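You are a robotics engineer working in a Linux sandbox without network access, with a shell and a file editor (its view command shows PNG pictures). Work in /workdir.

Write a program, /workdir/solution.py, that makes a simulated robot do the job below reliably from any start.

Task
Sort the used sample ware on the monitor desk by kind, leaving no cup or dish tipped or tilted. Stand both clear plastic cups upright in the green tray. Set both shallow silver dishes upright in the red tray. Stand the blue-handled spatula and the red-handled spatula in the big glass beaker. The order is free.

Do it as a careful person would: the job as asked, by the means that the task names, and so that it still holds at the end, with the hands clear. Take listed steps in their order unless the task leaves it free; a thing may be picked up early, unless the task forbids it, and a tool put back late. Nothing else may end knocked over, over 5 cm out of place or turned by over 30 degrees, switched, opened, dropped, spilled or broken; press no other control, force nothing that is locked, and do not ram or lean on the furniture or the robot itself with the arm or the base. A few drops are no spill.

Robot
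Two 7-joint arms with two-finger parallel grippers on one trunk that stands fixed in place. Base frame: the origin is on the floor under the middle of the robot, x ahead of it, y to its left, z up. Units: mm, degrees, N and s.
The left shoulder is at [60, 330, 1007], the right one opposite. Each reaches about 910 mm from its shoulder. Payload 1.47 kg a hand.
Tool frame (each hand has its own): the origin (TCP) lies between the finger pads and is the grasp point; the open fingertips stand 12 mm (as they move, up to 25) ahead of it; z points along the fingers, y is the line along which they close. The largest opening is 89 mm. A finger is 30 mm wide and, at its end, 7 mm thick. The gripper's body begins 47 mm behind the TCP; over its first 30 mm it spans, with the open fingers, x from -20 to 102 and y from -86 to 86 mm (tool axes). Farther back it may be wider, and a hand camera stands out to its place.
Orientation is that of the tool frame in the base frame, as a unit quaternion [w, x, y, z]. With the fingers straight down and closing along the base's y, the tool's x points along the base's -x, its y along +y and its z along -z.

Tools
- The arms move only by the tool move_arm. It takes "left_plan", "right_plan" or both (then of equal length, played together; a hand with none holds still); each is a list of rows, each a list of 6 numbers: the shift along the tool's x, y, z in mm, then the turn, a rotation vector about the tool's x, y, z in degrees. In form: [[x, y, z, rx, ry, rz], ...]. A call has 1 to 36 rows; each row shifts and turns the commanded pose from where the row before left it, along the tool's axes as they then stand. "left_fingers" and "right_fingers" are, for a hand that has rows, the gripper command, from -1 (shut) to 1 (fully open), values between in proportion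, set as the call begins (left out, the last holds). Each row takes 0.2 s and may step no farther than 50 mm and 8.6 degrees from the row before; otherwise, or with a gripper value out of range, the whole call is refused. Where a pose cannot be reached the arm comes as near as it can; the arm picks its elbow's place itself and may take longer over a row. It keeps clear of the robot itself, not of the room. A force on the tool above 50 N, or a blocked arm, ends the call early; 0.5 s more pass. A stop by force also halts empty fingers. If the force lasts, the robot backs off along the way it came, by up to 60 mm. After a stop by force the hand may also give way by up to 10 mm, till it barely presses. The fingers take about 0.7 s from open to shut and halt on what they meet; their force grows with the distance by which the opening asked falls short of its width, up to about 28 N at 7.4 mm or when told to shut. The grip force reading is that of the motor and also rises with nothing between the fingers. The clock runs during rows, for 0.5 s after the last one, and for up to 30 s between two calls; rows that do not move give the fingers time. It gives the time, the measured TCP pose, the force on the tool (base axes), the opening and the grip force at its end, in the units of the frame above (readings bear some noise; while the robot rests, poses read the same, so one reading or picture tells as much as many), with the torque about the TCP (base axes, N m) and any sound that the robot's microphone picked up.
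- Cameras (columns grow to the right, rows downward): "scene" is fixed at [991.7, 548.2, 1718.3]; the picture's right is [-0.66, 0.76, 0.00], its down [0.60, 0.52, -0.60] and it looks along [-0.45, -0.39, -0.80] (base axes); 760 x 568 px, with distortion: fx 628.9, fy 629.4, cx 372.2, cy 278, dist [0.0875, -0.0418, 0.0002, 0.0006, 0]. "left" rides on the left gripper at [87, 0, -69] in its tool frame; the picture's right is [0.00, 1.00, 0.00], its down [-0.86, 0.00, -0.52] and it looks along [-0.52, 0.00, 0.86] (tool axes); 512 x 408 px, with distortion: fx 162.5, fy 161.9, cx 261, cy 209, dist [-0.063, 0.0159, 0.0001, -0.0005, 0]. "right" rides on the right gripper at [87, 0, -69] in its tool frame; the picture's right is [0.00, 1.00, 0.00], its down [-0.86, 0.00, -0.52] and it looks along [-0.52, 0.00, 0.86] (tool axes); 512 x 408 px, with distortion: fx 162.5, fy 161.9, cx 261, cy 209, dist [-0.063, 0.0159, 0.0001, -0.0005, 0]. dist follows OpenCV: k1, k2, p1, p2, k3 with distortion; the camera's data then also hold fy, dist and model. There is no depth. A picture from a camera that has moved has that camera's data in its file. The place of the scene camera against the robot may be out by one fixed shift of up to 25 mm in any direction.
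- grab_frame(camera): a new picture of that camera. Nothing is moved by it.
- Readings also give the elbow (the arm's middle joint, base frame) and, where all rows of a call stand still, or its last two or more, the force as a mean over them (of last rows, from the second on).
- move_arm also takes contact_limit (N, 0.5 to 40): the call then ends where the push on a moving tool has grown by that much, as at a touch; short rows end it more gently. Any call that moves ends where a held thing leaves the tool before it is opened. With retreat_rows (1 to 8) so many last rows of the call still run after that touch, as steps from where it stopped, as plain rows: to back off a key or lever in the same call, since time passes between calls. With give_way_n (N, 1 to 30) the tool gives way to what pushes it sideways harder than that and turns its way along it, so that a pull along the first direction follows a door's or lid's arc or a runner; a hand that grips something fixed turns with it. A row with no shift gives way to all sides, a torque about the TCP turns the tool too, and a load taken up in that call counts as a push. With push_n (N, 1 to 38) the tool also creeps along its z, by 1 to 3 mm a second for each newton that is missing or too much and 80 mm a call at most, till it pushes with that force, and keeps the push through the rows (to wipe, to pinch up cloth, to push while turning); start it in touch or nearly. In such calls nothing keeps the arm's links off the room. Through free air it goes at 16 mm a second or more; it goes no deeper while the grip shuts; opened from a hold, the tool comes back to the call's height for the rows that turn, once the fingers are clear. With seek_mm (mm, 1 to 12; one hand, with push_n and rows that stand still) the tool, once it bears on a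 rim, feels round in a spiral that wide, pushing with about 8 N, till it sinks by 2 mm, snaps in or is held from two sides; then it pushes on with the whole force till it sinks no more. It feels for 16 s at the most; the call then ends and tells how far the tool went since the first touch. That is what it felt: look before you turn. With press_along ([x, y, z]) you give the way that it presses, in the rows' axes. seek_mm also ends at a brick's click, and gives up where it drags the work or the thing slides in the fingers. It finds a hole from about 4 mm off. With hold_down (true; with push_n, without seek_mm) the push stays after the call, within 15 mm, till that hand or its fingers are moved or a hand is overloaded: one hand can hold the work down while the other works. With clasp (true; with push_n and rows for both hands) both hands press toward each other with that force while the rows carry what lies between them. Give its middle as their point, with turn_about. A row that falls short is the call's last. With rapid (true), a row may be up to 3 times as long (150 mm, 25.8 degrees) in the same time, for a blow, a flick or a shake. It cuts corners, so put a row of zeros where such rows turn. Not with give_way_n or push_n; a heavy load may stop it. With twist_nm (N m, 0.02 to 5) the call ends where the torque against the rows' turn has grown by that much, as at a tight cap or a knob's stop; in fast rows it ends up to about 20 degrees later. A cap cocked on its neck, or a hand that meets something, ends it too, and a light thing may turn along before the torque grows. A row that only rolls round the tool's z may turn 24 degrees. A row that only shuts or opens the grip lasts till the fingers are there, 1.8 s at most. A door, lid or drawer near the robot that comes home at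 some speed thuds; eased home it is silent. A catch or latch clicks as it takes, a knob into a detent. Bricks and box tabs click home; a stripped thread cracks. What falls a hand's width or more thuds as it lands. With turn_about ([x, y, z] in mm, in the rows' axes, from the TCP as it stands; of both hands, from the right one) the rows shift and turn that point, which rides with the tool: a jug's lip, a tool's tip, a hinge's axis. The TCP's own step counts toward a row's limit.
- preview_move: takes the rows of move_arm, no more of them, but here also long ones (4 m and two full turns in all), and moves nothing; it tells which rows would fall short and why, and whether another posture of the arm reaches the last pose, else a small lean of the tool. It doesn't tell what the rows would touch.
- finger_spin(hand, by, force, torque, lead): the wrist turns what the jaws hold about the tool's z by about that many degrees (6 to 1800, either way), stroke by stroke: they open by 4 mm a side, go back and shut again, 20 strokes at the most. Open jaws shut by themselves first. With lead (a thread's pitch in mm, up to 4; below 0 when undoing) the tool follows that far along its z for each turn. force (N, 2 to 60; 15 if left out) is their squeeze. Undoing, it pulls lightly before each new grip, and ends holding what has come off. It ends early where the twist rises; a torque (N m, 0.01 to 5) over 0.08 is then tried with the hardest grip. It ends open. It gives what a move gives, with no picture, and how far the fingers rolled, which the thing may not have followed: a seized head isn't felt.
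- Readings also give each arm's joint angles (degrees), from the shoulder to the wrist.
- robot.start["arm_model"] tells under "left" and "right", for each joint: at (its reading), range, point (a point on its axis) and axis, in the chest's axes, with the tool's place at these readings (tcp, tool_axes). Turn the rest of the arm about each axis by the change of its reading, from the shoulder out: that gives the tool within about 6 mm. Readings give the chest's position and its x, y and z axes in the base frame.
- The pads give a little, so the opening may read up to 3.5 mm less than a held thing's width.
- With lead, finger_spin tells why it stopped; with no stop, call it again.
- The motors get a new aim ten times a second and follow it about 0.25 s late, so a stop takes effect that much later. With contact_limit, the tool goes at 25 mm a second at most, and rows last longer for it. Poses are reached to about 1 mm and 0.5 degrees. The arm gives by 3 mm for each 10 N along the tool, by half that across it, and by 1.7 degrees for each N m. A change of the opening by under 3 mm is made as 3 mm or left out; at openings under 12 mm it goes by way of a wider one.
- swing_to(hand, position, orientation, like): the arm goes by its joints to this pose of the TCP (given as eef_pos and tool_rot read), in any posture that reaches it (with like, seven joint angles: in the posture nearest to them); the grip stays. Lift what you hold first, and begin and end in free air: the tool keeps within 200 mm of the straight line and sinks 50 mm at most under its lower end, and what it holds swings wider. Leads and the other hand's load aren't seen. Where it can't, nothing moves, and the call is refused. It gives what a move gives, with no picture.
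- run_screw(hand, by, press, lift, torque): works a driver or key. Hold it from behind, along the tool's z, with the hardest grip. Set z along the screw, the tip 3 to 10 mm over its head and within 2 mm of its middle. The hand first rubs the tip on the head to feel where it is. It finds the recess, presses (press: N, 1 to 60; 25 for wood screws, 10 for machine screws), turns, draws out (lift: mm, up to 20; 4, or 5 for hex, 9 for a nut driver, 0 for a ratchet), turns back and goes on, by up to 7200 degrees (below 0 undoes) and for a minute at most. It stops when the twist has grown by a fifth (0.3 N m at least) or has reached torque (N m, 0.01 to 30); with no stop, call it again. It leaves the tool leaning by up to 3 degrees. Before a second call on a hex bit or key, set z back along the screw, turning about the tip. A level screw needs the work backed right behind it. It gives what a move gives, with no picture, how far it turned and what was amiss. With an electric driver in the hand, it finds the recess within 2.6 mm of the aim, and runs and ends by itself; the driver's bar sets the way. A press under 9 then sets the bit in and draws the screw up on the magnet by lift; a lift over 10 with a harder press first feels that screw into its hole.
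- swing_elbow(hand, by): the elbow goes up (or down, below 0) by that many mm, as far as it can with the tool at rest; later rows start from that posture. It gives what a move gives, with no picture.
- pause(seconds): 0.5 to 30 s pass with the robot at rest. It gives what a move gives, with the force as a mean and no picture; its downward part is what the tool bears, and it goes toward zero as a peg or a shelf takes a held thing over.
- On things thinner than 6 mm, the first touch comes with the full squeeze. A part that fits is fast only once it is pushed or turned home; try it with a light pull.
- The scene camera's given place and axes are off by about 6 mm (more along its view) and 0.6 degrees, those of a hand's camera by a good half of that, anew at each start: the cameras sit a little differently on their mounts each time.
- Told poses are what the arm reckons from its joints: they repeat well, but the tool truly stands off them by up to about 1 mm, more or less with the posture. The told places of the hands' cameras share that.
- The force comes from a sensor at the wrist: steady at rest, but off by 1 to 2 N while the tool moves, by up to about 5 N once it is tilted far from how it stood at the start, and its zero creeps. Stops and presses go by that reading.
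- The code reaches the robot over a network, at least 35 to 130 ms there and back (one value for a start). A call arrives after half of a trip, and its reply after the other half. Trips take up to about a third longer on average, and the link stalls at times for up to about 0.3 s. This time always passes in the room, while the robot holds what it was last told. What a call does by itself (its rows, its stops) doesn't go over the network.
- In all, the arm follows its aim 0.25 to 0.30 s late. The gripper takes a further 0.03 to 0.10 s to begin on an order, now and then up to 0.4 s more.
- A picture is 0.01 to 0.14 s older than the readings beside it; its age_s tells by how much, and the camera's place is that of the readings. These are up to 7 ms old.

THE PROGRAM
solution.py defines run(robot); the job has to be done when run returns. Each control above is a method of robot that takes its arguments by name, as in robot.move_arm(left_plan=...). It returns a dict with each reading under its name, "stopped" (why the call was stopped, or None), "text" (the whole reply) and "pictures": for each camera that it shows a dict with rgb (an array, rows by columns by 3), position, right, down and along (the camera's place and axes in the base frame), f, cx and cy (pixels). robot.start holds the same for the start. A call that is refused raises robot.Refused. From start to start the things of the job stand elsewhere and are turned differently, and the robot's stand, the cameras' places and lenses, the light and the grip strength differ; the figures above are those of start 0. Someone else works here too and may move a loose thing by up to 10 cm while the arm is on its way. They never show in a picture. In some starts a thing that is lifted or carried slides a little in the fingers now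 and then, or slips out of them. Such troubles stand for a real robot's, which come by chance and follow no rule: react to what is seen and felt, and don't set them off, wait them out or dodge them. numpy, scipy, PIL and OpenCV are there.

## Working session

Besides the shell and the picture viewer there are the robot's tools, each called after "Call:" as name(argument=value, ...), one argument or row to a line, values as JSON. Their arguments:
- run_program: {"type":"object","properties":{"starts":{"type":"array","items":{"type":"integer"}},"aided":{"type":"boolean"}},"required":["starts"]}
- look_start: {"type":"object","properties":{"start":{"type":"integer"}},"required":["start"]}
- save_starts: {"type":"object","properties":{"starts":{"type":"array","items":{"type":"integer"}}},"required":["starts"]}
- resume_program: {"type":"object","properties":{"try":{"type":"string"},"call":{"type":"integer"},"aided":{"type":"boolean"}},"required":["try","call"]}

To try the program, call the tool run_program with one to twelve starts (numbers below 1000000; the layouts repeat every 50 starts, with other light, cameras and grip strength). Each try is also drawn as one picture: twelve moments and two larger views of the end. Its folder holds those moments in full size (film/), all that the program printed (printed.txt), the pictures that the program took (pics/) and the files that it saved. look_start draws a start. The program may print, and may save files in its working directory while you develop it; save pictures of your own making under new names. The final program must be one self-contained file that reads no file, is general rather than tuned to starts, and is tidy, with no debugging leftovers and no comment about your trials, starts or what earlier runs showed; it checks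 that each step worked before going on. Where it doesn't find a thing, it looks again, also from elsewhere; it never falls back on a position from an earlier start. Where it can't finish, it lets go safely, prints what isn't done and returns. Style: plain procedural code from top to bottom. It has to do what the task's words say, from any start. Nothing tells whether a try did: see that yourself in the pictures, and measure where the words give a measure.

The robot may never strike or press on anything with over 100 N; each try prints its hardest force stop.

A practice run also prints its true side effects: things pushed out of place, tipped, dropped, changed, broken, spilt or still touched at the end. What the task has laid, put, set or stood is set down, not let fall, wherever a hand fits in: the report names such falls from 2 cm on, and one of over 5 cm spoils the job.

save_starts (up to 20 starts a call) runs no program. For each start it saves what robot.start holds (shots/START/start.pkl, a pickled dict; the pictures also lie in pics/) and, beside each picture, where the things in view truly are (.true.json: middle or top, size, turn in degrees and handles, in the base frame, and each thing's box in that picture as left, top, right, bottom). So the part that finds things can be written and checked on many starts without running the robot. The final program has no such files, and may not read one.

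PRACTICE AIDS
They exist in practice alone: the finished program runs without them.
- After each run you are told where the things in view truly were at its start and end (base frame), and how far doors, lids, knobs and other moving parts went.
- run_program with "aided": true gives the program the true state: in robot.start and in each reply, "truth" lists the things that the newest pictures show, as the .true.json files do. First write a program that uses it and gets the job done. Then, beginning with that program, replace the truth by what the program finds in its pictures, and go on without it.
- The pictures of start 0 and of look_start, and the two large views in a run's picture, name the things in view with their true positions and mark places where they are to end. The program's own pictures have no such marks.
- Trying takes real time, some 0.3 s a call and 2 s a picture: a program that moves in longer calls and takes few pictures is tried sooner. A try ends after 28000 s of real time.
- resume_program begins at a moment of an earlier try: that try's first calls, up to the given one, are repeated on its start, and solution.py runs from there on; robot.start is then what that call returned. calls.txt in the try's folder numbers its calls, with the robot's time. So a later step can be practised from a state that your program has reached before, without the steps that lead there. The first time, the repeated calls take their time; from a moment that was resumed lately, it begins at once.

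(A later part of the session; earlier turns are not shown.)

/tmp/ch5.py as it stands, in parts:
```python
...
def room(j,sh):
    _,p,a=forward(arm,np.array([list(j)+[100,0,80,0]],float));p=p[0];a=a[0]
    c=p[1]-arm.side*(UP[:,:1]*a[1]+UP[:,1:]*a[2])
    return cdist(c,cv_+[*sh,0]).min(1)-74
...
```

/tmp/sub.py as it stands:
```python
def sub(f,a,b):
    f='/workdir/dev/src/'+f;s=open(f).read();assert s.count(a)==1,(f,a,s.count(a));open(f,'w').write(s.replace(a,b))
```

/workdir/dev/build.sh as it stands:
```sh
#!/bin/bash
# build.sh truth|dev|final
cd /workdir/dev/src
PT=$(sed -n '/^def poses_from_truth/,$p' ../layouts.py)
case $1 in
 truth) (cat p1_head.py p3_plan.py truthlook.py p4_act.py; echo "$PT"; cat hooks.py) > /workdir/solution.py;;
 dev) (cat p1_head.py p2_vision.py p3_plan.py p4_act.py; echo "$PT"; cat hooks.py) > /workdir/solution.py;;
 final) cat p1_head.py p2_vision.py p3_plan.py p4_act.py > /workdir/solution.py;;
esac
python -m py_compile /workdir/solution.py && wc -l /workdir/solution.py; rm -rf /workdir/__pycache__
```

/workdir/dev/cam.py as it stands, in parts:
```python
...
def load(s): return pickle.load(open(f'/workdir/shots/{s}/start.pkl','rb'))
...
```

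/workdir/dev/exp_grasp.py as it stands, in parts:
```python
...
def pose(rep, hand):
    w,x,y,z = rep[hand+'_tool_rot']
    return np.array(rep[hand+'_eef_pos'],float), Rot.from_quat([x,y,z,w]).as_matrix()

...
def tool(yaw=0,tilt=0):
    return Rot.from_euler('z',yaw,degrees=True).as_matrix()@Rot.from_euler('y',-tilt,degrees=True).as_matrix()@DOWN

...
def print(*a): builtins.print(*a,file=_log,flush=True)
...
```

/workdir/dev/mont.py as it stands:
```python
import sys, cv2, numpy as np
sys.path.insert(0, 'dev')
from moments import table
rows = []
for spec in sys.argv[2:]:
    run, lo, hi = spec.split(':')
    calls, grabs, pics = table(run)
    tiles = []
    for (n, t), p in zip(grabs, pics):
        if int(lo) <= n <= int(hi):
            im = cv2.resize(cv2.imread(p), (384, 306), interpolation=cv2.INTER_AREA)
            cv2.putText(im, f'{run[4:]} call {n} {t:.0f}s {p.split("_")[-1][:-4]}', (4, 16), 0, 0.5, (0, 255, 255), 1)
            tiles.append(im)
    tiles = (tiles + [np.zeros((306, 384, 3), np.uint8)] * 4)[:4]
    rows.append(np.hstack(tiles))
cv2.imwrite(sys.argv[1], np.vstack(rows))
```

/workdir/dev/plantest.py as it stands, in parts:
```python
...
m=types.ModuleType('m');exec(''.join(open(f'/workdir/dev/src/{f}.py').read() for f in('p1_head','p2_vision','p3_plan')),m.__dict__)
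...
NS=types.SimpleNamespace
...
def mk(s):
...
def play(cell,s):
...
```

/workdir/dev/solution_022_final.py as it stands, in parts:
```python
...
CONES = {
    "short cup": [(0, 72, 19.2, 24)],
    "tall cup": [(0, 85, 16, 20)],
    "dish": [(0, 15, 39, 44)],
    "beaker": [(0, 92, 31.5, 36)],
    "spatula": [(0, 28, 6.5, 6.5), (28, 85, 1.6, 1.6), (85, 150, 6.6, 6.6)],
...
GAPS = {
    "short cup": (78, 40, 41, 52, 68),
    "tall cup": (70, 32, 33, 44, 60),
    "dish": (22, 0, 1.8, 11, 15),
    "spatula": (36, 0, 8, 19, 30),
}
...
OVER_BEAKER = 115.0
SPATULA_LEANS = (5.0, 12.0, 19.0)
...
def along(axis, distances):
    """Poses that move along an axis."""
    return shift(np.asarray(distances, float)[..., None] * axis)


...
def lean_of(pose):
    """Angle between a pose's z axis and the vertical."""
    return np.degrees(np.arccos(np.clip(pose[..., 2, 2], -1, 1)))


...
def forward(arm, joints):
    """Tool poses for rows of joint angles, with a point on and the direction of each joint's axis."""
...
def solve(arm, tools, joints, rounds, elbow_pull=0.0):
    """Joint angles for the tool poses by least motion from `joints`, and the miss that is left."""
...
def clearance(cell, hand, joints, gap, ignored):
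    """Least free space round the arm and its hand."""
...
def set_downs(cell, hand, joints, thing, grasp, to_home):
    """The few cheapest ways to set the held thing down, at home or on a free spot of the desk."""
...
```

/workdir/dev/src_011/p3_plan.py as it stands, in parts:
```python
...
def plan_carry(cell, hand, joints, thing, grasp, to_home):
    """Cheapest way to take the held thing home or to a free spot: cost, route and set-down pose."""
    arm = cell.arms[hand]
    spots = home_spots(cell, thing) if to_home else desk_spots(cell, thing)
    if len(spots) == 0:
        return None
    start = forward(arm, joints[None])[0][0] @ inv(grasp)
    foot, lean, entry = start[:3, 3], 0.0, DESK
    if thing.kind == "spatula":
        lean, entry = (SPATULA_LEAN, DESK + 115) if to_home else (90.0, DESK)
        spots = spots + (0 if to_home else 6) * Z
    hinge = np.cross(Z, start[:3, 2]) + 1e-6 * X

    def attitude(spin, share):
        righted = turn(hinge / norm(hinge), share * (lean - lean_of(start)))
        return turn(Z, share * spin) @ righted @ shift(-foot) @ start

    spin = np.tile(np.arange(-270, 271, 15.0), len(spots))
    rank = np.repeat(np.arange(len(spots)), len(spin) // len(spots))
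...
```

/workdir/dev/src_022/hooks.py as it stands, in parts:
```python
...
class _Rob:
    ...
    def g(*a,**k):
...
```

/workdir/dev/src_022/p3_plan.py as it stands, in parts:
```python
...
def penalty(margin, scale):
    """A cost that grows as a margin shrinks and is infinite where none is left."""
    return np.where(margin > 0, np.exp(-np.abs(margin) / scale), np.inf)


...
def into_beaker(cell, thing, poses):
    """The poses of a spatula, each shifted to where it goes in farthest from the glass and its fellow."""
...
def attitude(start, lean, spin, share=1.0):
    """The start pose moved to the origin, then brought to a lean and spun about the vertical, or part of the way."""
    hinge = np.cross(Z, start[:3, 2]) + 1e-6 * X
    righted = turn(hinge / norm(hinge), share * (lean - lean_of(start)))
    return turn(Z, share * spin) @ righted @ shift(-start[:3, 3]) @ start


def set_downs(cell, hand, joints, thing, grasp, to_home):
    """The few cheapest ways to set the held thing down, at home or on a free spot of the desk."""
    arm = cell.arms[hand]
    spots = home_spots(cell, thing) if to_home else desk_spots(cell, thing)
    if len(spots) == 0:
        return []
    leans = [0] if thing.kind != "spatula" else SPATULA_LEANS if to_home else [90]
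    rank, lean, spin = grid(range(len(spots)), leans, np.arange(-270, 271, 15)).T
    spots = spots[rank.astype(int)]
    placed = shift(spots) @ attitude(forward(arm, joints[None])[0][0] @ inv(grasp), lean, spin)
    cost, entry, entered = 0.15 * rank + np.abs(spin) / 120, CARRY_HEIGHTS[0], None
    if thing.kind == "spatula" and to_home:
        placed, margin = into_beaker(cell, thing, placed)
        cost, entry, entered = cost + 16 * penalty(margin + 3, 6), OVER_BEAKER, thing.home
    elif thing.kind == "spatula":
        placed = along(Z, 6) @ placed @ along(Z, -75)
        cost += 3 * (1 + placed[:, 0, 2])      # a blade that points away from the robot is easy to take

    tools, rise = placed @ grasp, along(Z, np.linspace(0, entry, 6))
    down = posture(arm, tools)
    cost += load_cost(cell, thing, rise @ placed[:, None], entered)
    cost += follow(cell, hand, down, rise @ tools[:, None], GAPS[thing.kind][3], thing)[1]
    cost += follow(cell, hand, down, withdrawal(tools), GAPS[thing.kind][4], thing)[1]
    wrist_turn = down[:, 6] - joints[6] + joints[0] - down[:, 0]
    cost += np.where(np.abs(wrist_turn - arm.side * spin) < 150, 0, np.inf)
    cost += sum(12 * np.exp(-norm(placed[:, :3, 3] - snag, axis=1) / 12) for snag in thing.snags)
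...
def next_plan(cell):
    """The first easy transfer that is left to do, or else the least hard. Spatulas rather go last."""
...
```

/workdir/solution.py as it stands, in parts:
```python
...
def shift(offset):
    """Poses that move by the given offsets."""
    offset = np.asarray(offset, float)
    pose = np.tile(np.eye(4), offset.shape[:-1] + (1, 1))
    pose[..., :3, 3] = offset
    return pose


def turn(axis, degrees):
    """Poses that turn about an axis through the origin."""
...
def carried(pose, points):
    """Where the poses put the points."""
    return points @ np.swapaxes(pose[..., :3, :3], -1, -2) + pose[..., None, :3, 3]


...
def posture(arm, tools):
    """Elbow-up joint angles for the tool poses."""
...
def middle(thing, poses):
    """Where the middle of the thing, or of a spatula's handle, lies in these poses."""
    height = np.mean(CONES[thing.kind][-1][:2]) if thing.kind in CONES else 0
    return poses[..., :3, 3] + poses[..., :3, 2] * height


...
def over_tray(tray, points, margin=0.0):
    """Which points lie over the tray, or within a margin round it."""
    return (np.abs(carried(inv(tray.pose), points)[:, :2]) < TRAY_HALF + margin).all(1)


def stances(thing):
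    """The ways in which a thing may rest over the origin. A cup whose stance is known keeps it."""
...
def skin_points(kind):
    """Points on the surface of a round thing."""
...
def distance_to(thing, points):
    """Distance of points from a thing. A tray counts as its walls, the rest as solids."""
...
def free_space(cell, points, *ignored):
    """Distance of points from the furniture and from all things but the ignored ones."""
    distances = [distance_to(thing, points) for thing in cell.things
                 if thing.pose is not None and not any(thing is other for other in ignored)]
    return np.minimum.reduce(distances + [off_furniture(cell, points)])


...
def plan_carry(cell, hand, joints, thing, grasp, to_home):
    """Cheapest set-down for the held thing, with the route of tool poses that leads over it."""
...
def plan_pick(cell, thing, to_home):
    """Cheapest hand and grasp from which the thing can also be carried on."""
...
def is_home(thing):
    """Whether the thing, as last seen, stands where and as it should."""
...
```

```bash
cd /workdir && cat dev/plantest.py | cut -c1-260; cat dev/vt.py | cut -c1-260; nproc; ls shots | tr '\n' ' '
```

```text
import sys,time,types,pickle,numpy as np,os
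sys.path.insert(0,'/workdir/dev')
from layouts import *
m=types.ModuleType('m');exec(''.join(open(f'/workdir/dev/src/{f}.py').read() for f in('p1_head','p2_vision','p3_plan')),m.__dict__)
np.set_printoptions(suppress=True,precision=0,linewidth=200)
NS=types.SimpleNamespace
DETAIL=float(os.environ.get('DETAIL',0))
def mk(s):
    S=pickle.load(open(f'/workdir/shots/{s}/start.pkl','rb'));P,room=poses_from_truth(m,layout(s))
    if room is None:
        room=np.zeros(3)
        for d in P.get('dish',[]):
            o=d[:2,3]-[710,-130]
            if np.abs((o+25)%50-25).max()<1.5 and -110<o.min() and o.max()<60: room=np.r_[o,0]
    cell=NS(arms={h:m.read_arm(S,h) for h in m.SIDE},room=room,random=np.random.default_rng(0),things=[])
    by={}
    for n,k,c,h in m.THINGS:
        L=P.get(n if k=='tray' else k,[]);t=NS(name=n,kind=k,colour=c,home=by.get(h),pose=L.pop(0) if L else None,tries=0,in_doubt=False,snags=[]);by[n]=t;cell.things.append(t)
    if os.environ.get('ROOM'):
        new=np.r_[eval(os.environ['ROOM']),0]
        for t in cell.things:
            if t.pose is not None: t.pose=m.shift(new-cell.room)@t.pose
        cell.room=new
    if os.environ.get('SPAT'):
        for t,x in zip(cell.things[3:7],(-45,45,-45,45)):
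            if t.home.pose is not None: t.pose=t.home.pose@m.shift([x,x/4,3])
    return cell
def play(cell,s):
    out=[];t0=time.time()
    for _ in range(12):
        p=m.next_plan(cell)
        if p is None: break
        t=p.thing;to_home=p.to_home
        arm=cell.arms[p.hand];tool=t.pose@p.grasp;q=m.posture(arm,tool[None])[0]
        c=m.plan_carry(cell,p.hand,q,t,p.grasp,to_home)
        if c is None: out.append('carry none');break
        L=m.lean_of(c.end);E=c.end@p.grasp;h=(c.route[3]@np.linalg.inv(p.grasp))[2,3]-785
        out.append(f'{t.name[:3]} {p.hand[0]}{"" if to_home else " RELAY"}{" REV" if t.kind=="spatula" and p.grasp[2,0]>0 else ""} c{p.cost:.0f} t{180-m.lean_of(tool):.0f} h{h:.0f} L{L:.0f}')
        if DETAIL and p.cost>DETAIL:
            G=m.GAPS[t.kind];qq=q[None];o=[]
            def info(qq,T,gap,held):
                cl=m.clearance(cell,p.hand,qq,gap,t)[0];hc=m.free_space(cell,m.carried(T@np.linalg.inv(p.grasp),m.skin_points(t.kind)),t).min()
                return cl,hc,min(np.minimum(qq-arm.limits[0],arm.limits[1]-qq).min(),qq[0,3]-30,150-qq[0,5])
            g=info(qq,tool,G[0],0);R=[]
            for T in c.route: qq=m.solve(arm,T[None],qq,6)[0];R.append(info(qq,T,G[3],1))
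            D=[]
            for z in np.linspace(c.route[-1][2,3]-E[2,3],0,8): T=m.along(m.Z,z)@E;qq=m.solve(arm,T[None],qq,6)[0];D.append(info(qq,T,G[4],1))
            print('   ',s,t.name,p.hand,'cost %.0f'%p.cost,'grasp',np.array(g),'route',np.min(R,0),'down',np.min(D,0),'q',qq[0],'end',c.end[:3,3],'z',c.end[:3,2]*100)
        t.pose=c.end;t.tries+=1
        if to_home and t.kind=='spatula':
            a=t.pose[:3,2]*[1,1,0];a/=np.linalg.norm(a);t.pose=m.shift(t.home.pose[:3,3]-28*a+[0,0,6])@m.turn(np.cross(m.Z,a),34)
    left=[t.name+('?' if t.pose is None or t.home.pose is None else '!!') for t in cell.things[3:] if not m.is_home(t)]
    print(s,cell.room[:2],' | '.join(out),left or '',f'{time.time()-t0:.0f}s',flush=True)
if __name__=='__main__':
    for s in map(int,sys.argv[1:]): play(mk(s),s)
"offline harness for vision"
import sys,time,types,pickle,numpy as np,cv2,os
sys.path.insert(0,'/workdir/dev')
from layouts import poses_from_truth
from mont import mont
m=types.ModuleType('m');exec(compile(''.join(open(f'/workdir/dev/src/{f}.py').read() for f in('p1_head','p2_vision','p3_plan','p4_act')),'/tmp/all.py','exec'),m.__dict__)
open('/tmp/all.py','w').write(''.join(open(f'/workdir/dev/src/{f}.py').read() for f in('p1_head','p2_vision','p3_plan','p4_act')))
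np.set_printoptions(suppress=True,precision=1,linewidth=200)
NS=types.SimpleNamespace
def newcell():
    cell=NS(room=np.zeros(3),things=[],mounts={h:np.eye(4) for h in m.SIDE},random=np.random.default_rng(1));by={}
    for n,k,c,h in m.THINGS:
        t=NS(name=n,kind=k,colour=c,home=by.get(h),pose=None,grasp=None,views=[],tries=0,in_doubt=False,snags=[]);by[n]=t;cell.things.append(t)
    return cell
def feed(cell,p):
    cell.reading=p['rep'];cell.robot=NS(grab_frame=lambda camera:{'pictures':{camera:p['pic']}})
def view(cell,p):
    feed(cell,p);v=m.take_view(cell,p['cam']);v.rgb=p['pic']['rgb'];return v
def loadrun(d): return pickle.load(open(f'/workdir/runs/{d}/pics.pkl','rb'))['pics']
def err(t,T):
    "distance to the nearest true thing of that kind"
    if t.pose is None: return None
    P,_=poses_from_truth(m,T);L=P.get(t.name if t.kind=='tray' else t.kind,[])
    if not L: return np.nan
    d=[np.linalg.norm((m.middle(t,t.pose)-m.middle(t,p))[:2]) for p in L];return min(d)
def draw(v,items,k=2):
    im=v.rgb[:,:,::-1].astype(np.float32);im=(255*(im/255)**0.8*(0.6+0.4*v.open[...,None])).astype(np.uint8);im=cv2.resize(im,None,fx=k,fy=k,interpolation=cv2.INTER_CUBIC)
    for t,pose,col in items:
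        if pose is None: continue
        P,D,W=m.outline(t.kind,m.carried(np.linalg.inv(pose),v.camera[None,:3,3]))
        u,w,_=m.pixels(v,m.carried(pose[None],P))
        for a,b,c in zip(u[0],w[0],W[0]):
            if c>0.05 and abs(a)<999 and abs(b)<999: cv2.circle(im,(int((a*k+(k-1)/2)*8),int((b*k+(k-1)/2)*8)),7,col,-1,cv2.LINE_AA,3)
    return im
2
0 1 10 11 12 13 14 15 16 17 18 19 2 20 21 22 23 24 25 26 27 28 29 3 4 5 6 7 8 9 
```

```bash
cd /workdir && mv dev/mont.py dev/callpics.py && cat > dev/mont.py <<'EOF'
import cv2, numpy as np
def mont(images, out, cols=3):
    images = list(images) + [np.zeros_like(images[0])] * (-len(images) % cols)
    cv2.imwrite(out, np.vstack([np.hstack(images[i:i + cols]) for i in range(0, len(images), cols)]))
EOF
python3 -c "import sys; sys.path.insert(0,'dev'); import vt; print('ok')"; dev/build.sh dev; sed -n 60,68p runs/024_start47/calls.txt
```

```text
ok
1254 /workdir/solution.py
60 134.9 s grab_frame
61 139.5 s move_arm
62 139.6 s grab_frame
63 142.0 s move_arm
64 143.6 s move_arm
65 145.4 s move_arm
66 145.4 s grab_frame
67 150.5 s swing_to
68 150.6 s grab_frame
```

Call:
resume_program(
  try="024_start47",
  call=184,
  aided=true,
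)

```text
start 47: the program ran to its end; ended at 667 s after 99 calls; force stops 0; side effects: clear cup tipped; picture: runs/025_start47/film.png
truly, at the start (base frame, mm): tall sample cup middle [645.0, -74.0, 828.0], turned -3.0 degrees; passed tray top [510.0, 284.0, 788.0], turned 109.0 degrees; sample cup middle [610.0, 51.0, 821.0], turned 32.0 degrees; weighing dish middle [490.0, 84.0, 793.0], turned -87.0 degrees; rejected tray top [675.0, -395.0, 788.0], turned -85.0 degrees; weighing dish middle [710.0, -230.0, 793.0], turned -90.0 degrees; lab spatula middle [514.0, -120.0, 791.0], turned 13.0 degrees; mixing beaker middle [760.0, 0.0, 831.0], turned -147.0 degrees; lab spatula middle [536.0, -177.0, 791.0], turned 173.0 degrees; passed tray middle [510.0, 284.0, 796.0], turned 109.0 degrees
truly, at the end (base frame, mm): tall sample cup middle [520.0, 356.0, 815.0], turned -23.0 degrees; passed tray top [510.0, 284.0, 788.0], turned 109.0 degrees; sample cup middle [493.0, 254.0, 824.0], turned 3.0 degrees; weighing dish middle [688.0, -341.0, 795.0], turned -179.0 degrees; rejected tray top [675.0, -395.0, 788.0], turned -85.0 degrees; weighing dish middle [666.0, -440.0, 795.0], turned -120.0 degrees; lab spatula middle [753.0, -13.0, 858.0], turned 100.0 degrees; mixing beaker middle [760.0, 0.0, 831.0], turned -147.0 degrees; lab spatula middle [769.0, -7.0, 854.0], turned 158.0 degrees
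truly, parts that move: die plug knob slides from 0 (shut) to 35 (open) mm: 0 at the start, 0 to 0 on the way, 0 at the end; computer power button slides from 0 (shut) to 4 (open) mm: -0 at the start, -0 to -0 on the way, -0 at the end; melt flow tester start button slides from 0 (shut) to 4 (open) mm: -0 at the start, -0 to -0 on the way, -0 at the end; melt flow tester heat button slides from 0 (shut) to 4 (open) mm: -0 at the start, -0 to -0 on the way, -0 at the end; near chair seat turns from 0 (shut) to 360 (open) degrees: -0 at the start, -0 to -0 on the way, -0 at the end; left desk outlet switch turns from 0 (shut) to 24 (open) degrees: 24 at the start, 24 to 24 on the way, 24 at the end
Not done: short cup
```

```bash
cd /workdir && grep -v "swin\|pic [0-9]* [a-z]* $" runs/025_start47/log.txt | cut -c1-330 | head -70
```

```text
> survey 
< survey  green tray:(509,284,785 l0) r0.85 e1 red tray:(675,-393,785 l0) r0.87 e2 beaker:(759,1,831 l0) r0.52 e1 tall cup:(517,263,806 l87) r0.32 e66 short cup:(622,-333,810 l86) r0.30 e598 first dish:(689,-340,796 l0) r0.56 e2 second dish:(667,-439,796 l0) r0.56 e2 red spatula:(793,-15,889 l34) r0.59 e2 blue spatula:(754,-33,8
< plan_pick tall cup True left cost 7.9 z [-24.4  66.4 -70.7] x [-24.4  66.4  70.7] (6s)
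> take tall cup
 #51 t571 move l [554, 160, 896]  gap 70.0  
 #52 t572 move l [555, 160, 896]  gap 70.0  
    ~ tall cup   (519,261,806 l87) r0.31 e68
 #54 t574 move l [540, 201, 851]  gap 70.0  
    ~ tall cup   (520,261,806 l87) r0.26 e69
 #56 t576 move l [540, 203, 847]  gap 70.0  
 #57 t578 move l [530, 231, 818]  gap 70.0  
    ~ tall cup   (520,263,806 l87) r0.09 e67
 #59 t581 move l [530, 231, 819]  gap 40.4  
< take tall cup True (2s)
> put tall cup
 #60 t582 move l [530, 231, 866]  gap 40.4  cup(521,257,857 y16 t87)
 > carry left tall cup True
  #62 t584 move l [527, 234, 875]  gap 40.4  cup(520,259,863 y13 t94)
  #64 t588 move l [511, 338, 930] [-4, 13, -16, 112, 40, 82, 44] gap 40.4  tall(510,350,832 y-5 t35) cup(511,332,902 y-15 t153)
 < carry left tall cup True [508.8 325.8 788. ] (1s)
 > set_down left tall cup
  #66 t589 move l [512, 337, 929]  gap 40.4  
  #67 t590 move l [510, 335, 916] [-4, 15, -16, 112, 40, 82, 43] gap 40.4 STOP 5 (left hand): the force on the tool changed by as much as was asked;  F[-0.3, 0.7, -0.4] tall(520,356,815 y-23 t74) cup(509,330,887 y-16 t133)
  #68 t592 move l [510, 335, 897] [-4, 16, -16, 113, 40, 80, 42] gap 40.0 STOP 7 (left hand): the force on the tool changed by as much as was asked;  F[-0.1, 0.8, -0.2] cup(509,329,869 y-16 t133)
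 < set_down left tall cup True (0s)
 #69 t594 move l [510, 335, 897]  gap 60.0  cup(493,254,824 y3 t0)
 #70 t596 move l [524, 408, 978]  gap 60.0  
    ~ tall cup DOUBT  (509,326,831 l0) r0.07 e36
< put tall cup home=True doubt=True (2s)
> survey 
< survey  green tray:(509,285,785 l0) r0.79 e2 red tray:(675,-393,785 l0) r0.85 e2 beaker:(759,1,831 l0) r0.54 e2 tall cup:(491,255,830 l0) r0.39 e106 short cup:(622,-333,810 l86) r0.31 e601 first dish:(689,-340,796 l0) r0.53 e2 second dish:(668,-440,796 l0) r0.55 e2 red spatula:(793,-14,889 l34) r0.51 e3 blue spatula:(754,-33,8
< plan_pick short cup True None (1s)
< plan_pick short cup False None (0s)
cpu 340
```

Call:
run_program(
  starts=[47],
  aided=true,
)

```text
start 47: the program ran to its end; ended at 351 s after 188 calls; force stops 0; side effects: none; picture: runs/026_start47/film.png
truly, at the start (base frame, mm): tall sample cup middle [645.0, -74.0, 828.0], turned -3.0 degrees; passed tray top [510.0, 284.0, 788.0], turned 109.0 degrees; sample cup middle [610.0, 51.0, 821.0], turned 32.0 degrees; weighing dish middle [490.0, 84.0, 793.0], turned -87.0 degrees; rejected tray top [675.0, -395.0, 788.0], turned -85.0 degrees; weighing dish middle [710.0, -230.0, 793.0], turned -90.0 degrees; lab spatula middle [514.0, -120.0, 791.0], turned 13.0 degrees; mixing beaker middle [760.0, 0.0, 831.0], turned -147.0 degrees; lab spatula middle [536.0, -177.0, 791.0], turned 173.0 degrees; passed tray middle [510.0, 284.0, 796.0], turned 109.0 degrees
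truly, at the end (base frame, mm): tall sample cup middle [504.0, 323.0, 831.0], turned 5.0 degrees; passed tray top [510.0, 284.0, 788.0], turned 109.0 degrees; sample cup middle [512.0, 245.0, 824.0], turned -27.0 degrees; weighing dish middle [685.0, -350.0, 795.0], turned 178.0 degrees; rejected tray top [675.0, -395.0, 788.0], turned -85.0 degrees; weighing dish middle [664.0, -440.0, 795.0], turned -121.0 degrees; lab spatula middle [757.0, 13.0, 853.0], turned -61.0 degrees; mixing beaker middle [760.0, 0.0, 831.0], turned -147.0 degrees; lab spatula middle [768.0, -7.0, 855.0], turned 156.0 degrees
truly, parts that move: die plug knob slides from 0 (shut) to 35 (open) mm: 0 at the start, 0 to 0 on the way, 0 at the end; computer power button slides from 0 (shut) to 4 (open) mm: -0 at the start, -0 to -0 on the way, -0 at the end; melt flow tester start button slides from 0 (shut) to 4 (open) mm: -0 at the start, -0 to -0 on the way, -0 at the end; melt flow tester heat button slides from 0 (shut) to 4 (open) mm: -0 at the start, -0 to -0 on the way, -0 at the end; near chair seat turns from 0 (shut) to 360 (open) degrees: -0 at the start, -0 to -0 on the way, -0 at the end; left desk outlet switch turns from 0 (shut) to 24 (open) degrees: 24 at the start, 24 to 24 on the way, 24 at the end
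All the ware is sorted.
```

```bash
cd /workdir && dev/build.sh final && md5sum solution.py && cat > dev/fallen.py <<'EOF'
"random fallen things: is there a plan?"
import sys,time,os,numpy as np
sys.path.insert(0,'/workdir/dev')
from plantest import *
def lying(kind,c,heading,floor):
    t=NS(kind=kind,pose=None)
    st=m.stances(t)[-1][0]
    return m.shift([c[0],c[1],floor])@m.turn(m.Z,heading)@st
def case47():
    cell=mk(0);g,r,b,tall,short,d1,d2,s1,s2=cell.things
    cell.room=np.array([0,-100.,0])
    g.pose=m.shift([510,284,785])@m.turn(m.Z,109);r.pose=m.shift([675,-395,785])@m.turn(m.Z,-85);b.pose=m.shift([760,0,785])
    tall.pose=m.shift([504,323,788]);short.pose=lying('short cup',(522,256),106,788)
    d1.pose=m.shift([688,-341,788]);d2.pose=m.shift([666,-440,788]);s1.pose=s2.pose=None
    return cell
def rand(s,rng):
    cell=mk(s);g,r,b,tall,short,d1,d2,s1,s2=cell.things
    if any(t.pose is None for t in cell.things): return None
    first,second=(tall,short) if rng.random()<0.7 else (short,tall)
    a=second.pose[:3,3].copy()
    if rng.random()<0.6:
        p=m.plan_pick(cell,first,True)
        if p is None: return None
        q=m.posture(cell.arms[p.hand],(first.pose@p.grasp)[None])[0];first.pose=m.plan_carry(cell,p.hand,q,first,p.grasp,True).end
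    p=m.plan_pick(cell,second,True)
    if p is None: return None
    q=m.posture(cell.arms[p.hand],(second.pose@p.grasp)[None])[0];c=m.plan_carry(cell,p.hand,q,second,p.grasp,True)
    R=(c.route@np.linalg.inv(p.grasp))[:,:3,3]
    for _ in range(200):
        i=rng.integers(len(R));h=rng.uniform(0,360);ctr=R[i,:2]+rng.uniform(0,55)*np.array([np.cos(np.radians(h)),np.sin(np.radians(h))])+rng.normal(0,10,2)
        intray=m.over_tray(g,np.r_[ctr,790][None])[0]
        second.pose=lying(second.kind,ctr,h,788 if intray else 785)
        pts=m.carried(second.pose,m.skin_points(second.kind))
        if m.free_space(cell,pts,second).min()>-0.5 and ctr[0]>cell.room[0]+m.DESK_EDGE+15: return cell,second,intray
    return None
if __name__=='__main__':
    if sys.argv[1]=='47':
        cell=case47();print([m.plan_pick(cell,cell.things[4],h) for h in(True,False)]);play(cell,47)
    else:
        for seed in range(int(sys.argv[1]),int(sys.argv[2])):
            rng=np.random.default_rng(seed);r=rand(seed%30,rng)
            if r is None: continue
            cell,t,intray=r
            near=min((m.distance_to(o,m.carried(t.pose,m.skin_points(t.kind))).min(),o.name) for o in cell.things if o is not t)
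            info=f'{seed} {t.name} {m.middle(t,t.pose)} h{np.degrees(np.arctan2(t.pose[1,2],t.pose[0,2])):.0f} {"TRAY" if intray else ""} near {near[1]} {near[0]:.0f}'
            p=m.plan_pick(cell,t,True) or m.plan_pick(cell,t,False)
            if p is not None: print(info,'ok',p.to_home,f'{p.cost:.0f}',flush=True);continue
            for o in cell.things[5:]: o.pose=None
            for o in cell.things[3:5]:
                if o is not t and not m.is_home(o): o.pose=None
            p=m.plan_pick(cell,t,True) or m.plan_pick(cell,t,False)
            if p is not None: print(info,'later',p.to_home,f'{p.cost:.0f}',flush=True);continue
            for o in cell.things[3:5]:
                if o is not t: o.pose=None
            p=m.plan_pick(cell,t,True) or m.plan_pick(cell,t,False)
            print(info,'FELLOW' if p else 'STUCK',flush=True)
EOF
export OMP_NUM_THREADS=1 OPENBLAS_NUM_THREADS=1; python3 dev/fallen.py 47; (timeout 520 python3 dev/fallen.py 0 100 > /tmp/f0.txt & timeout 520 python3 dev/fallen.py 100 200 > /tmp/f1.txt; wait); cat /tmp/f0.txt /tmp/f1.txt > /tmp/f.txt; wc -l /tmp/f.txt; for k in "ok True" "ok False" later FELLOW STUCK; do echo $k $(grep -c "$k" /tmp/f.txt) intray $(grep "$k" /tmp/f.txt | grep -c TRAY); done; grep "FELLOW\|STUCK" /tmp/f.txt
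```

```text
1170 /workdir/solution.py
86e125591ca2ae8c44e40f4a70bb627d  solution.py
[None, None]
47 [   0. -100.]  ['short cup!!', 'red spatula?', 'blue spatula?'] 4s
48 /tmp/f.txt
ok True 23 intray 2
ok False 0 intray 0
later 3 intray 0
FELLOW 1 intray 1
STUCK 21 intray 2
0 short cup [678. 318. 807.] h6  near green tray 61 STUCK
1 short cup [635.  32. 807.] h-18  near tall cup 30 STUCK
2 short cup [645. 305. 807.] h33  near green tray 2 STUCK
4 tall cup [645. 398. 806.] h29 TRAY near green tray 3 STUCK
6 short cup [488. 391. 810.] h135 TRAY near green tray 2 FELLOW
11 short cup [645. 290. 807.] h10  near green tray 0 STUCK
12 short cup [668. 140. 807.] h65  near beaker 23 STUCK
14 tall cup [703. -36. 803.] h-50  near second dish 53 STUCK
15 short cup [653. 244. 807.] h16  near green tray 33 STUCK
16 short cup [514. 349. 807.] h125  near green tray 2 STUCK
18 short cup [577. 409. 807.] h30  near green tray 0 STUCK
23 short cup [682. 247. 807.] h41  near beaker 18 STUCK
100 tall cup [737. -78. 803.] h15  near blue spatula 69 STUCK
104 tall cup [665. 103. 803.] h45  near beaker 29 STUCK
105 short cup [595. 204. 807.] h-165  near first dish 6 STUCK
109 short cup [545. 212. 810.] h119 TRAY near green tray 0 STUCK
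111 short cup [585. 286. 807.] h-123  near green tray -0 STUCK
112 short cup [598.  48. 807.] h-12  near red spatula 36 STUCK
116 short cup [656. 230. 807.] h-18  near beaker 64 STUCK
117 tall cup [580. 220. 803.] h141  near green tray 12 STUCK
119 tall cup [685. 401. 803.] h52  near beaker 21 STUCK
121 short cup [595. 239. 807.] h-20  near green tray 8 STUCK
```

```bash
cd /workdir && cat /tmp/sub.py; python3 - <<'EOF'
exec(open('/tmp/sub.py').read())
f='/workdir/dev/src/p3_plan.py'
sub(f,'''    leans = [0] if thing.kind != "spatula" else SPATULA_LEANS if to_home else [90]
''','''    start = forward(arm, joints[None])[0][0] @ inv(grasp)
    laid = not to_home and (thing.kind == "spatula" or lean_of(start) > 60)
    base, top, r0, r1 = CONES[thing.kind][-1]
    leans = [90 - np.degrees((r1 - r0) / (top - base))] if laid else SPATULA_LEANS if thing.kind == "spatula" else [0]
''')
sub(f,'''attitude(forward(arm, joints[None])[0][0] @ inv(grasp), lean, spin)''','attitude(start, lean, spin)')
sub(f,'''    if thing.kind == "spatula" and to_home:
        placed, margin = into_beaker(cell, thing, placed)
        cost, entry, entered = cost + 16 * penalty(margin + 3, 6), OVER_BEAKER, thing.home
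    elif thing.kind == "spatula":
        placed = along(Z, 6) @ placed @ along(Z, -75)
        cost += 3 * (1 + placed[:, 0, 2])      # a blade that points away from the robot is easy to take
''','''    if laid:
        placed = along(Z, (r0 + r1) / 2) @ placed @ along(Z, -top / 2)
        cost += 3 * (1 + placed[:, 0, 2])      # with its foot away from the robot it is easy to stand up
    elif thing.kind == "spatula":
        placed, margin = into_beaker(cell, thing, placed)
        cost, entry, entered = cost + 16 * penalty(margin + 3, 6), OVER_BEAKER, thing.home
''')
EOF
cat > dev/fallen2.py <<'EOF'
"cached random fallen cups, played to the end offline"
from fallen import *
def get(seed):
    f=f'/tmp/fc/{seed}.pkl'
    if not os.path.exists(f):
        os.makedirs('/tmp/fc',exist_ok=True);pickle.dump(rand(seed%30,np.random.default_rng(seed)),open(f,'wb'))
    return pickle.load(open(f,'rb'))
def step(cell,p):
    t=p.thing;q=m.posture(cell.arms[p.hand],(t.pose@p.grasp)[None])[0]
    c=m.plan_carry(cell,p.hand,q,t,p.grasp,p.to_home);t.pose=c.end;t.tries+=1
    return f'{t.name[:2]}:{p.hand[0]}{"H" if p.to_home else "D"}{p.cost:.0f}'
def solve_case(cell):
    for o in cell.things[5:]: o.pose=None
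    out=[]
    for _ in range(7):
        p=m.next_plan(cell)
        if p is None: break
        out.append(step(cell,p))
    return ' '.join(out)+(' DONE' if all(map(m.is_home,cell.things[3:5])) else ' STUCK')
if __name__=='__main__':
    for a in sys.argv[1:]:
        if a=='s47': print(a,solve_case(case47()),flush=True);continue
        r=get(int(a))
        if r is None: continue
        cell,t,intray=r
        for o in cell.things[3:5]:
            if o is not t and not m.is_home(o): o.pose=None
        near=min((m.distance_to(o,m.carried(t.pose,m.skin_points(t.kind))).min(),o.name) for o in cell.things[:5] if o is not t and o.pose is not None)
        info=f'{a} {t.name} {m.middle(t,t.pose)} h{np.degrees(np.arctan2(t.pose[1,2],t.pose[0,2])):.0f} {"TRAY" if intray else ""} near {near[1]} {near[0]:.0f}'
        s=solve_case(cell).rsplit(' ',1)[0]
        print(info,s,'DONE' if m.is_home(t) else 'STUCK',flush=True)
EOF
export OMP_NUM_THREADS=1 OPENBLAS_NUM_THREADS=1; cd dev; (timeout 560 python3 fallen2.py s47 0 1 2 4 6 11 12 14 15 16 18 23 > /tmp/f0.txt & timeout 560 python3 fallen2.py 100 104 105 109 111 112 116 117 119 121 > /tmp/f1.txt; wait); cat /tmp/f0.txt /tmp/f1.txt
```

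```text
def sub(f,a,b):
    f='/workdir/dev/src/'+f;s=open(f).read();assert s.count(a)==1,(f,a,s.count(a));open(f,'w').write(s.replace(a,b))
s47  STUCK
0 short cup [678. 318. 807.] h6  near green tray 61  STUCK
1 short cup [635.  32. 807.] h-18  near beaker 45  STUCK
2 short cup [645. 305. 807.] h33  near green tray 2  STUCK
4 tall cup [645. 398. 806.] h29 TRAY near green tray 3  STUCK
6 short cup [488. 391. 810.] h135 TRAY near green tray 2  STUCK
11 short cup [645. 290. 807.] h10  near green tray 0  STUCK
12 short cup [668. 140. 807.] h65  near beaker 23  STUCK
14 tall cup [703. -36. 803.] h-50  near beaker 143  STUCK
15 short cup [653. 244. 807.] h16  near green tray 33  STUCK
16 short cup [514. 349. 807.] h125  near green tray 2  STUCK
18 short cup [577. 409. 807.] h30  near green tray 0  STUCK
23 short cup [682. 247. 807.] h41  near beaker 18  STUCK
100 tall cup [737. -78. 803.] h15  near red tray 219  STUCK
104 tall cup [665. 103. 803.] h45  near beaker 29  STUCK
105 short cup [595. 204. 807.] h-165  near beaker 23  STUCK
109 short cup [545. 212. 810.] h119 TRAY near green tray 0  STUCK
111 short cup [585. 286. 807.] h-123  near green tray -0  STUCK
112 short cup [598.  48. 807.] h-12  near beaker 98  STUCK
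116 short cup [656. 230. 807.] h-18  near beaker 64  STUCK
117 tall cup [580. 220. 803.] h141  near green tray 12  STUCK
119 tall cup [685. 401. 803.] h52  near beaker 21  STUCK
121 short cup [595. 239. 807.] h-20  near green tray 8  STUCKTraceback (most recent call last):
  File "<stdin>", line 3, in <module>
  File "<string>", line 2, in sub
FileNotFoundError: [Errno 2] No such file or directory: '/workdir/dev/src//workdir/dev/src/p3_plan.py'
```

```bash
cd /workdir && python3 - <<'EOF'
exec(open('/tmp/sub.py').read())
f='p3_plan.py'
sub(f,'''    leans = [0] if thing.kind != "spatula" else SPATULA_LEANS if to_home else [90]
''','''    start = forward(arm, joints[None])[0][0] @ inv(grasp)
    laid = not to_home and (thing.kind == "spatula" or lean_of(start) > 60)
    base, top, r0, r1 = CONES[thing.kind][-1]
    leans = [90 - np.degrees((r1 - r0) / (top - base))] if laid else SPATULA_LEANS if thing.kind == "spatula" else [0]
''')
sub(f,'''attitude(forward(arm, joints[None])[0][0] @ inv(grasp), lean, spin)''','attitude(start, lean, spin)')
sub(f,'''    if thing.kind == "spatula" and to_home:
        placed, margin = into_beaker(cell, thing, placed)
        cost, entry, entered = cost + 16 * penalty(margin + 3, 6), OVER_BEAKER, thing.home
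    elif thing.kind == "spatula":
        placed = along(Z, 6) @ placed @ along(Z, -75)
        cost += 3 * (1 + placed[:, 0, 2])      # a blade that points away from the robot is easy to take
''','''    if laid:
        placed = along(Z, (r0 + r1) / 2) @ placed @ along(Z, -top / 2)
        cost += 3 * (1 + placed[:, 0, 2])      # with its foot away from the robot it is easy to stand up
    elif thing.kind == "spatula":
        placed, margin = into_beaker(cell, thing, placed)
        cost, entry, entered = cost + 16 * penalty(margin + 3, 6), OVER_BEAKER, thing.home
''')
EOF
export OMP_NUM_THREADS=1 OPENBLAS_NUM_THREADS=1; cd dev; (timeout 560 python3 fallen2.py s47 0 1 2 4 6 11 12 14 15 16 18 23 > /tmp/f0.txt & timeout 560 python3 fallen2.py 100 104 105 109 111 112 116 117 119 121 > /tmp/f1.txt; wait); cat /tmp/f0.txt /tmp/f1.txt
```

```text
s47 sh:lD13 sh:rH33 DONE
0 short cup [678. 318. 807.] h6  near green tray 61 sh:lD18 sh:lH37 DONE
1 short cup [635.  32. 807.] h-18  near beaker 45 sh:rD7 sh:lH34 DONE
2 short cup [645. 305. 807.] h33  near green tray 2  STUCK
4 tall cup [645. 398. 806.] h29 TRAY near green tray 3  STUCK
6 short cup [488. 391. 810.] h135 TRAY near green tray 2  STUCK
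11 short cup [645. 290. 807.] h10  near green tray 0  STUCK
12 short cup [668. 140. 807.] h65  near beaker 23 sh:lD5 sh:lH42 DONE
14 tall cup [703. -36. 803.] h-50  near beaker 143 ta:lD7 ta:lH30 DONE
15 short cup [653. 244. 807.] h16  near green tray 33 sh:lD18 sh:rD3 sh:lH39 DONE
16 short cup [514. 349. 807.] h125  near green tray 2 sh:lD11 sh:lH25 DONE
18 short cup [577. 409. 807.] h30  near green tray 0  STUCK
23 short cup [682. 247. 807.] h41  near beaker 18 sh:lD7 sh:lH38 DONE
100 tall cup [737. -78. 803.] h15  near red tray 219 ta:rD35 ta:lH14 DONE
104 tall cup [665. 103. 803.] h45  near beaker 29 ta:lD5 ta:rD3 ta:lD3 ta:rD3 ta:lD3 ta:lD3 ta:rD4 STUCK
105 short cup [595. 204. 807.] h-165  near beaker 23 sh:lD6 sh:lH30 DONE
109 short cup [545. 212. 810.] h119 TRAY near green tray 0  STUCK
111 short cup [585. 286. 807.] h-123  near green tray -0  STUCK
112 short cup [598.  48. 807.] h-12  near beaker 98 sh:rD6 sh:lH34 DONE
116 short cup [656. 230. 807.] h-18  near beaker 64 sh:lD10 sh:lH35 DONE
117 tall cup [580. 220. 803.] h141  near green tray 12 ta:lD12 ta:rH49 DONE
119 tall cup [685. 401. 803.] h52  near beaker 21  STUCK
121 short cup [595. 239. 807.] h-20  near green tray 8  STUCK
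```

```bash
cd /workdir/dev && cat > /tmp/d1.py <<'EOF'
import sys;sys.path.insert(0,'/workdir/dev')
from fallen2 import *
def detail(cell,p):
    t=p.thing;arm=cell.arms[p.hand];tool=t.pose@p.grasp;q=m.posture(arm,tool[None])[0];c=m.plan_carry(cell,p.hand,q,t,p.grasp,p.to_home);G=m.GAPS[t.kind];qq=q[None]
    def info(qq,T,gap):
        cl=m.clearance(cell,p.hand,qq,gap,t)[0];hc=m.free_space(cell,m.carried(T@np.linalg.inv(p.grasp),m.skin_points(t.kind)),t).min()
        return cl,hc,min(np.minimum(qq-arm.limits[0],arm.limits[1]-qq).min(),qq[0,3]-30,150-qq[0,5],abs(qq[0,5])+8)
    g=info(qq,tool,G[0]);R=[]
    for T in c.route: qq=m.solve(arm,T[None],qq,6)[0];R.append(info(qq,T,G[3]))
    E=c.end@p.grasp;qq=m.solve(arm,E[None],qq,6)[0];D=info(qq,E,G[4])
    ends=m.set_downs(cell,p.hand,q,t,p.grasp,p.to_home)
    print('  ',p.hand,p.to_home,'cost %.0f carry %.0f down %.0f'%(p.cost,c.cost,ends[0].cost),'tilt %.0f->%.0f'%(180-m.lean_of(tool),180-m.lean_of(E)),'grasp',np.array(g),'route',np.min(R,0),'h %.0f'%((c.route[7]@np.linalg.inv(p.grasp))[2,3]-785),'down',np.array(D),'q',qq[0],'at',m.middle(t,t.pose),'end',c.end[:3,3])
for s in map(int,sys.argv[1:]):
    cell,t,_=get(s)
    for o in cell.things[5:]: o.pose=None
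    for o in cell.things[3:5]:
        if o is not t and not m.is_home(o): o.pose=None
    print(s,cell.room,[np.round(o.pose[:2,3]).tolist() for o in cell.things if o.pose is not None])
    for _ in range(2):
        p=m.plan_pick(cell,t,True) or m.plan_pick(cell,t,False)
        if p is None: break
        detail(cell,p);step(cell,p)
        if p.to_home: break
EOF
export OMP_NUM_THREADS=1 OPENBLAS_NUM_THREADS=1; (python3 /tmp/d1.py 0 1 12 14 >/tmp/a.txt & python3 /tmp/d1.py 104 112 117 15 > /tmp/b.txt; wait); cat /tmp/a.txt /tmp/b.txt; grep " ok " /tmp/f.txt | awk '{print $NF}' | tr '\n' ' '
```

```text
0 [0. 0. 0.] [[626.0, 530.0], [547.0, -336.0], [517.0, 305.0], [647.0, 564.0], [642.0, 315.0]]
   left False cost 18 carry 3 down 2 tilt 0->0 grasp [23. 61. 56.] route [23. 65. 50.] h 48 down [ 52. 169.  50.] q [  27.   24.    5.  113.   -3.   43. -125.] at [678. 318. 807.] end [555.  63. 804.]
   left True cost 37 carry 20 down 7 tilt 20->66 grasp [ 20. 169.  39.] route [25. 16. 11.] h 70 down [ 5. 34. 48.] q [ 42.  70. -59.  82.  -8.  74. 111.] at [521.  50. 807.] end [608. 497. 788.]
1 [   0. -100.    0.] [[678.0, 356.0], [526.0, -411.0], [748.0, 10.0], [601.0, 44.0]]
   right False cost 7 carry 3 down 3 tilt 20->20 grasp [53. 45. 51.] route [48. 43. 39.] h 48 down [ 53. 153.  56.] q [ 46.  41. -21.  86.  29.  72.  33.] at [635.  32. 807.] end [555. -11. 804.]
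   left True cost 34 carry 11 down 4 tilt 20->66 grasp [ 15. 153.  24.] route [15. 24. 28.] h 48 down [27. 37. 37.] q [ -16.   43.   -8.   93.   70.   83. -138.] at [521.   0. 807.] end [643. 334. 788.]
12 [  0. -50.   0.] [[587.0, 445.0], [585.0, -425.0], [707.0, 225.0], [653.0, 108.0]]
   left False cost 5 carry 2 down 2 tilt 20->20 grasp [47. 23. 54.] route [43. 22. 48.] h 48 down [ 53. 173.  60.] q [34. 37. -9. 90. 16. 72. 23.] at [668. 140. 807.] end [557.  53. 804.]
   left True cost 42 carry 19 down 6 tilt 20->66 grasp [ 14. 173.  31.] route [13. 10. 13.] h 48 down [ 2. 37. 35.] q [ 36.  57. -25.  95. 127. -60. -40.] at [521.  50. 807.] end [547. 436. 788.]
14 [  0. -50.   0.] [[582.0, 421.0], [607.0, -424.0], [744.0, 173.0], [676.0, -4.0], [565.0, 459.0]]
   left False cost 7 carry 2 down 1 tilt 20->20 grasp [54. 90. 25.] route [66. 86. 24.] h 48 down [ 52. 162.  68.] q [ 4. 35. 26. 98.  1. 62. 52.] at [703. -36. 803.] end [560.  68. 801.]
   left True cost 30 carry 11 down 4 tilt 20->67 grasp [ 16. 162.  41.] route [18. 21. 10.] h 48 down [12. 34. 36.] q [ 39.  64. -30.  78. 131. -59. -53.] at [521.  50. 803.] end [623. 395. 788.]
104 [  0. -50.   0.] [[582.0, 421.0], [607.0, -424.0], [744.0, 173.0], [635.0, 73.0]]
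   left False cost 5 carry 2 down 2 tilt 20->20 grasp [52. 29. 56.] route [45. 28. 52.] h 48 down [ 52. 168.  60.] q [ 38.  37. -12.  90.  17.  73.  19.] at [665. 103. 803.] end [563.  50. 801.]
   right False cost 3 carry 1 down 0 tilt 0->0 grasp [ 54. 168.  57.] route [ 81. 168.  61.] h 48 down [ 51. 168.  57.] q [40. 32. -0. 99.  0. 49. 40.] at [521.  50. 803.] end [563.  50. 801.]
112 [-50. -50.   0.] [[614.0, 423.0], [607.0, -372.0], [713.0, 171.0], [562.0, 55.0]]
   right False cost 6 carry 2 down 2 tilt 20->20 grasp [53. 98. 46.] route [44. 96. 45.] h 48 down [ 53. 171.  59.] q [ 53.  39. -20.  89.  29.  71.  34.] at [598.  48. 807.] end [506.  42. 804.]
   left True cost 34 carry 11 down 5 tilt 20->66 grasp [ 17. 171.  22.] route [15. 23. 26.] h 48 down [23. 37. 36.] q [ -17.   37.  -12.  106.   84.   73. -139.] at [471.  50. 807.] end [650. 402. 788.]
117 [0. 0. 0.] [[522.0, 347.0], [610.0, -361.0], [689.0, 360.0], [613.0, 193.0], [563.0, 353.0]]
   left False cost 12 carry 2 down 1 tilt 20->20 grasp [ 4. 12. 62.] route [28. 22. 60.] h 48 down [ 52. 167.  62.] q [33. 35. -7. 92. 16. 71. 25.] at [580. 220. 803.] end [563.  54. 801.]
   right True cost 49 carry 33 down 21 tilt 0->87 grasp [ 54. 167.  29.] route [27. 21. 29.] h 48 down [ 4. 37. 28.] q [  26.   67.   34.   72.   96.   43. -147.] at [521.  50. 803.] end [483. 342. 788.]
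15 [0. 0. 0.] [[699.0, 379.0], [537.0, -343.0], [512.0, 256.0], [618.0, 234.0]]
   left False cost 18 carry 7 down 2 tilt 0->0 grasp [12. 33. 11.] route [19. 40. 12.] h 48 down [ 52. 134.  54.] q [ 66.  29. -38. 113.  25.  46. -14.] at [653. 244. 807.] end [552.  33. 804.]
   right False cost 3 carry 1 down 1 tilt 0->0 grasp [ 55. 134.  58.] route [ 77. 133.  61.] h 48 down [ 52. 142.  57.] q [38. 34.  3. 97. -2. 49. 55.] at [521.  50. 807.] end [556.  41. 804.]
12 31 55 35 20 8 28 21 30 29 28 9 8 24 14 13 17 12 23 20 9 13 43 
```

```bash
cd /workdir/dev && cat > /tmp/d2.py <<'EOF'
import sys;sys.path.insert(0,'/workdir/dev')
from fallen2 import *
cell,t,_=get(int(sys.argv[1]))
for o in cell.things[3:]:
    if o is not t: o.pose=None
print(t.name,cell.room,[np.round(o.pose[:2,3]).tolist() for o in cell.things[:3]])
H=(60,90,120,150,180,225,270)
print('heading',H)
for x,y in ((550,50),(550,150),(640,-50),(640,50),(690,-20)):
    row=[]
    for h in H:
        t.pose=lying(t.kind,cell.room[:2]*[1,0]+[x,y],h,785);p=m.plan_pick(cell,t,True)
        row.append('  - ' if p is None else f'{p.hand[0]}{p.cost:3.0f}')
    print(x,y,' '.join(row),flush=True)
EOF
export OMP_NUM_THREADS=1 OPENBLAS_NUM_THREADS=1; time (timeout 560 python3 /tmp/d2.py 0 >/tmp/a.txt & timeout 560 python3 /tmp/d2.py 104 > /tmp/b.txt; wait); cat /tmp/a.txt /tmp/b.txt
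```

```text
short cup [0. 0. 0.] [[626.0, 530.0], [547.0, -336.0], [517.0, 305.0]]
heading (60, 90, 120, 150, 180, 225, 270)
550 50 l  6 l  6 l  7   -  l 33 l 18 l 20
550 150 l 20 l 26 l 23 l 26 l 34 l 19 l 10
640 -50 l 23 l  5 l  7 l 19 l 13 l 10   - 
640 50 l 19 l  5 l  6 l 20 l 13 l  8   - 
690 -20   -  l  5 l  6 l 11 l 11 l 17   - 
tall cup [  0. -50.   0.] [[582.0, 421.0], [607.0, -424.0], [744.0, 173.0]]
heading (60, 90, 120, 150, 180, 225, 270)
550 50 l  5 l  4 l  5   -  l 26 l  9 l 11
550 150 l  6 l  5 l  5 l 15 l 14 l 10 l  7
640 -50 l 22 l  4 l  6 l 11 l  9 l  8   - 
640 50 l 47 l 10 l  5 l 13 l  9 l  6 l 67
690 -20   -  l  8 l  6 l  9 l  9 l 11   - 
real	3m12.048s
user	5m54.076s
sys	0m2.247s
```

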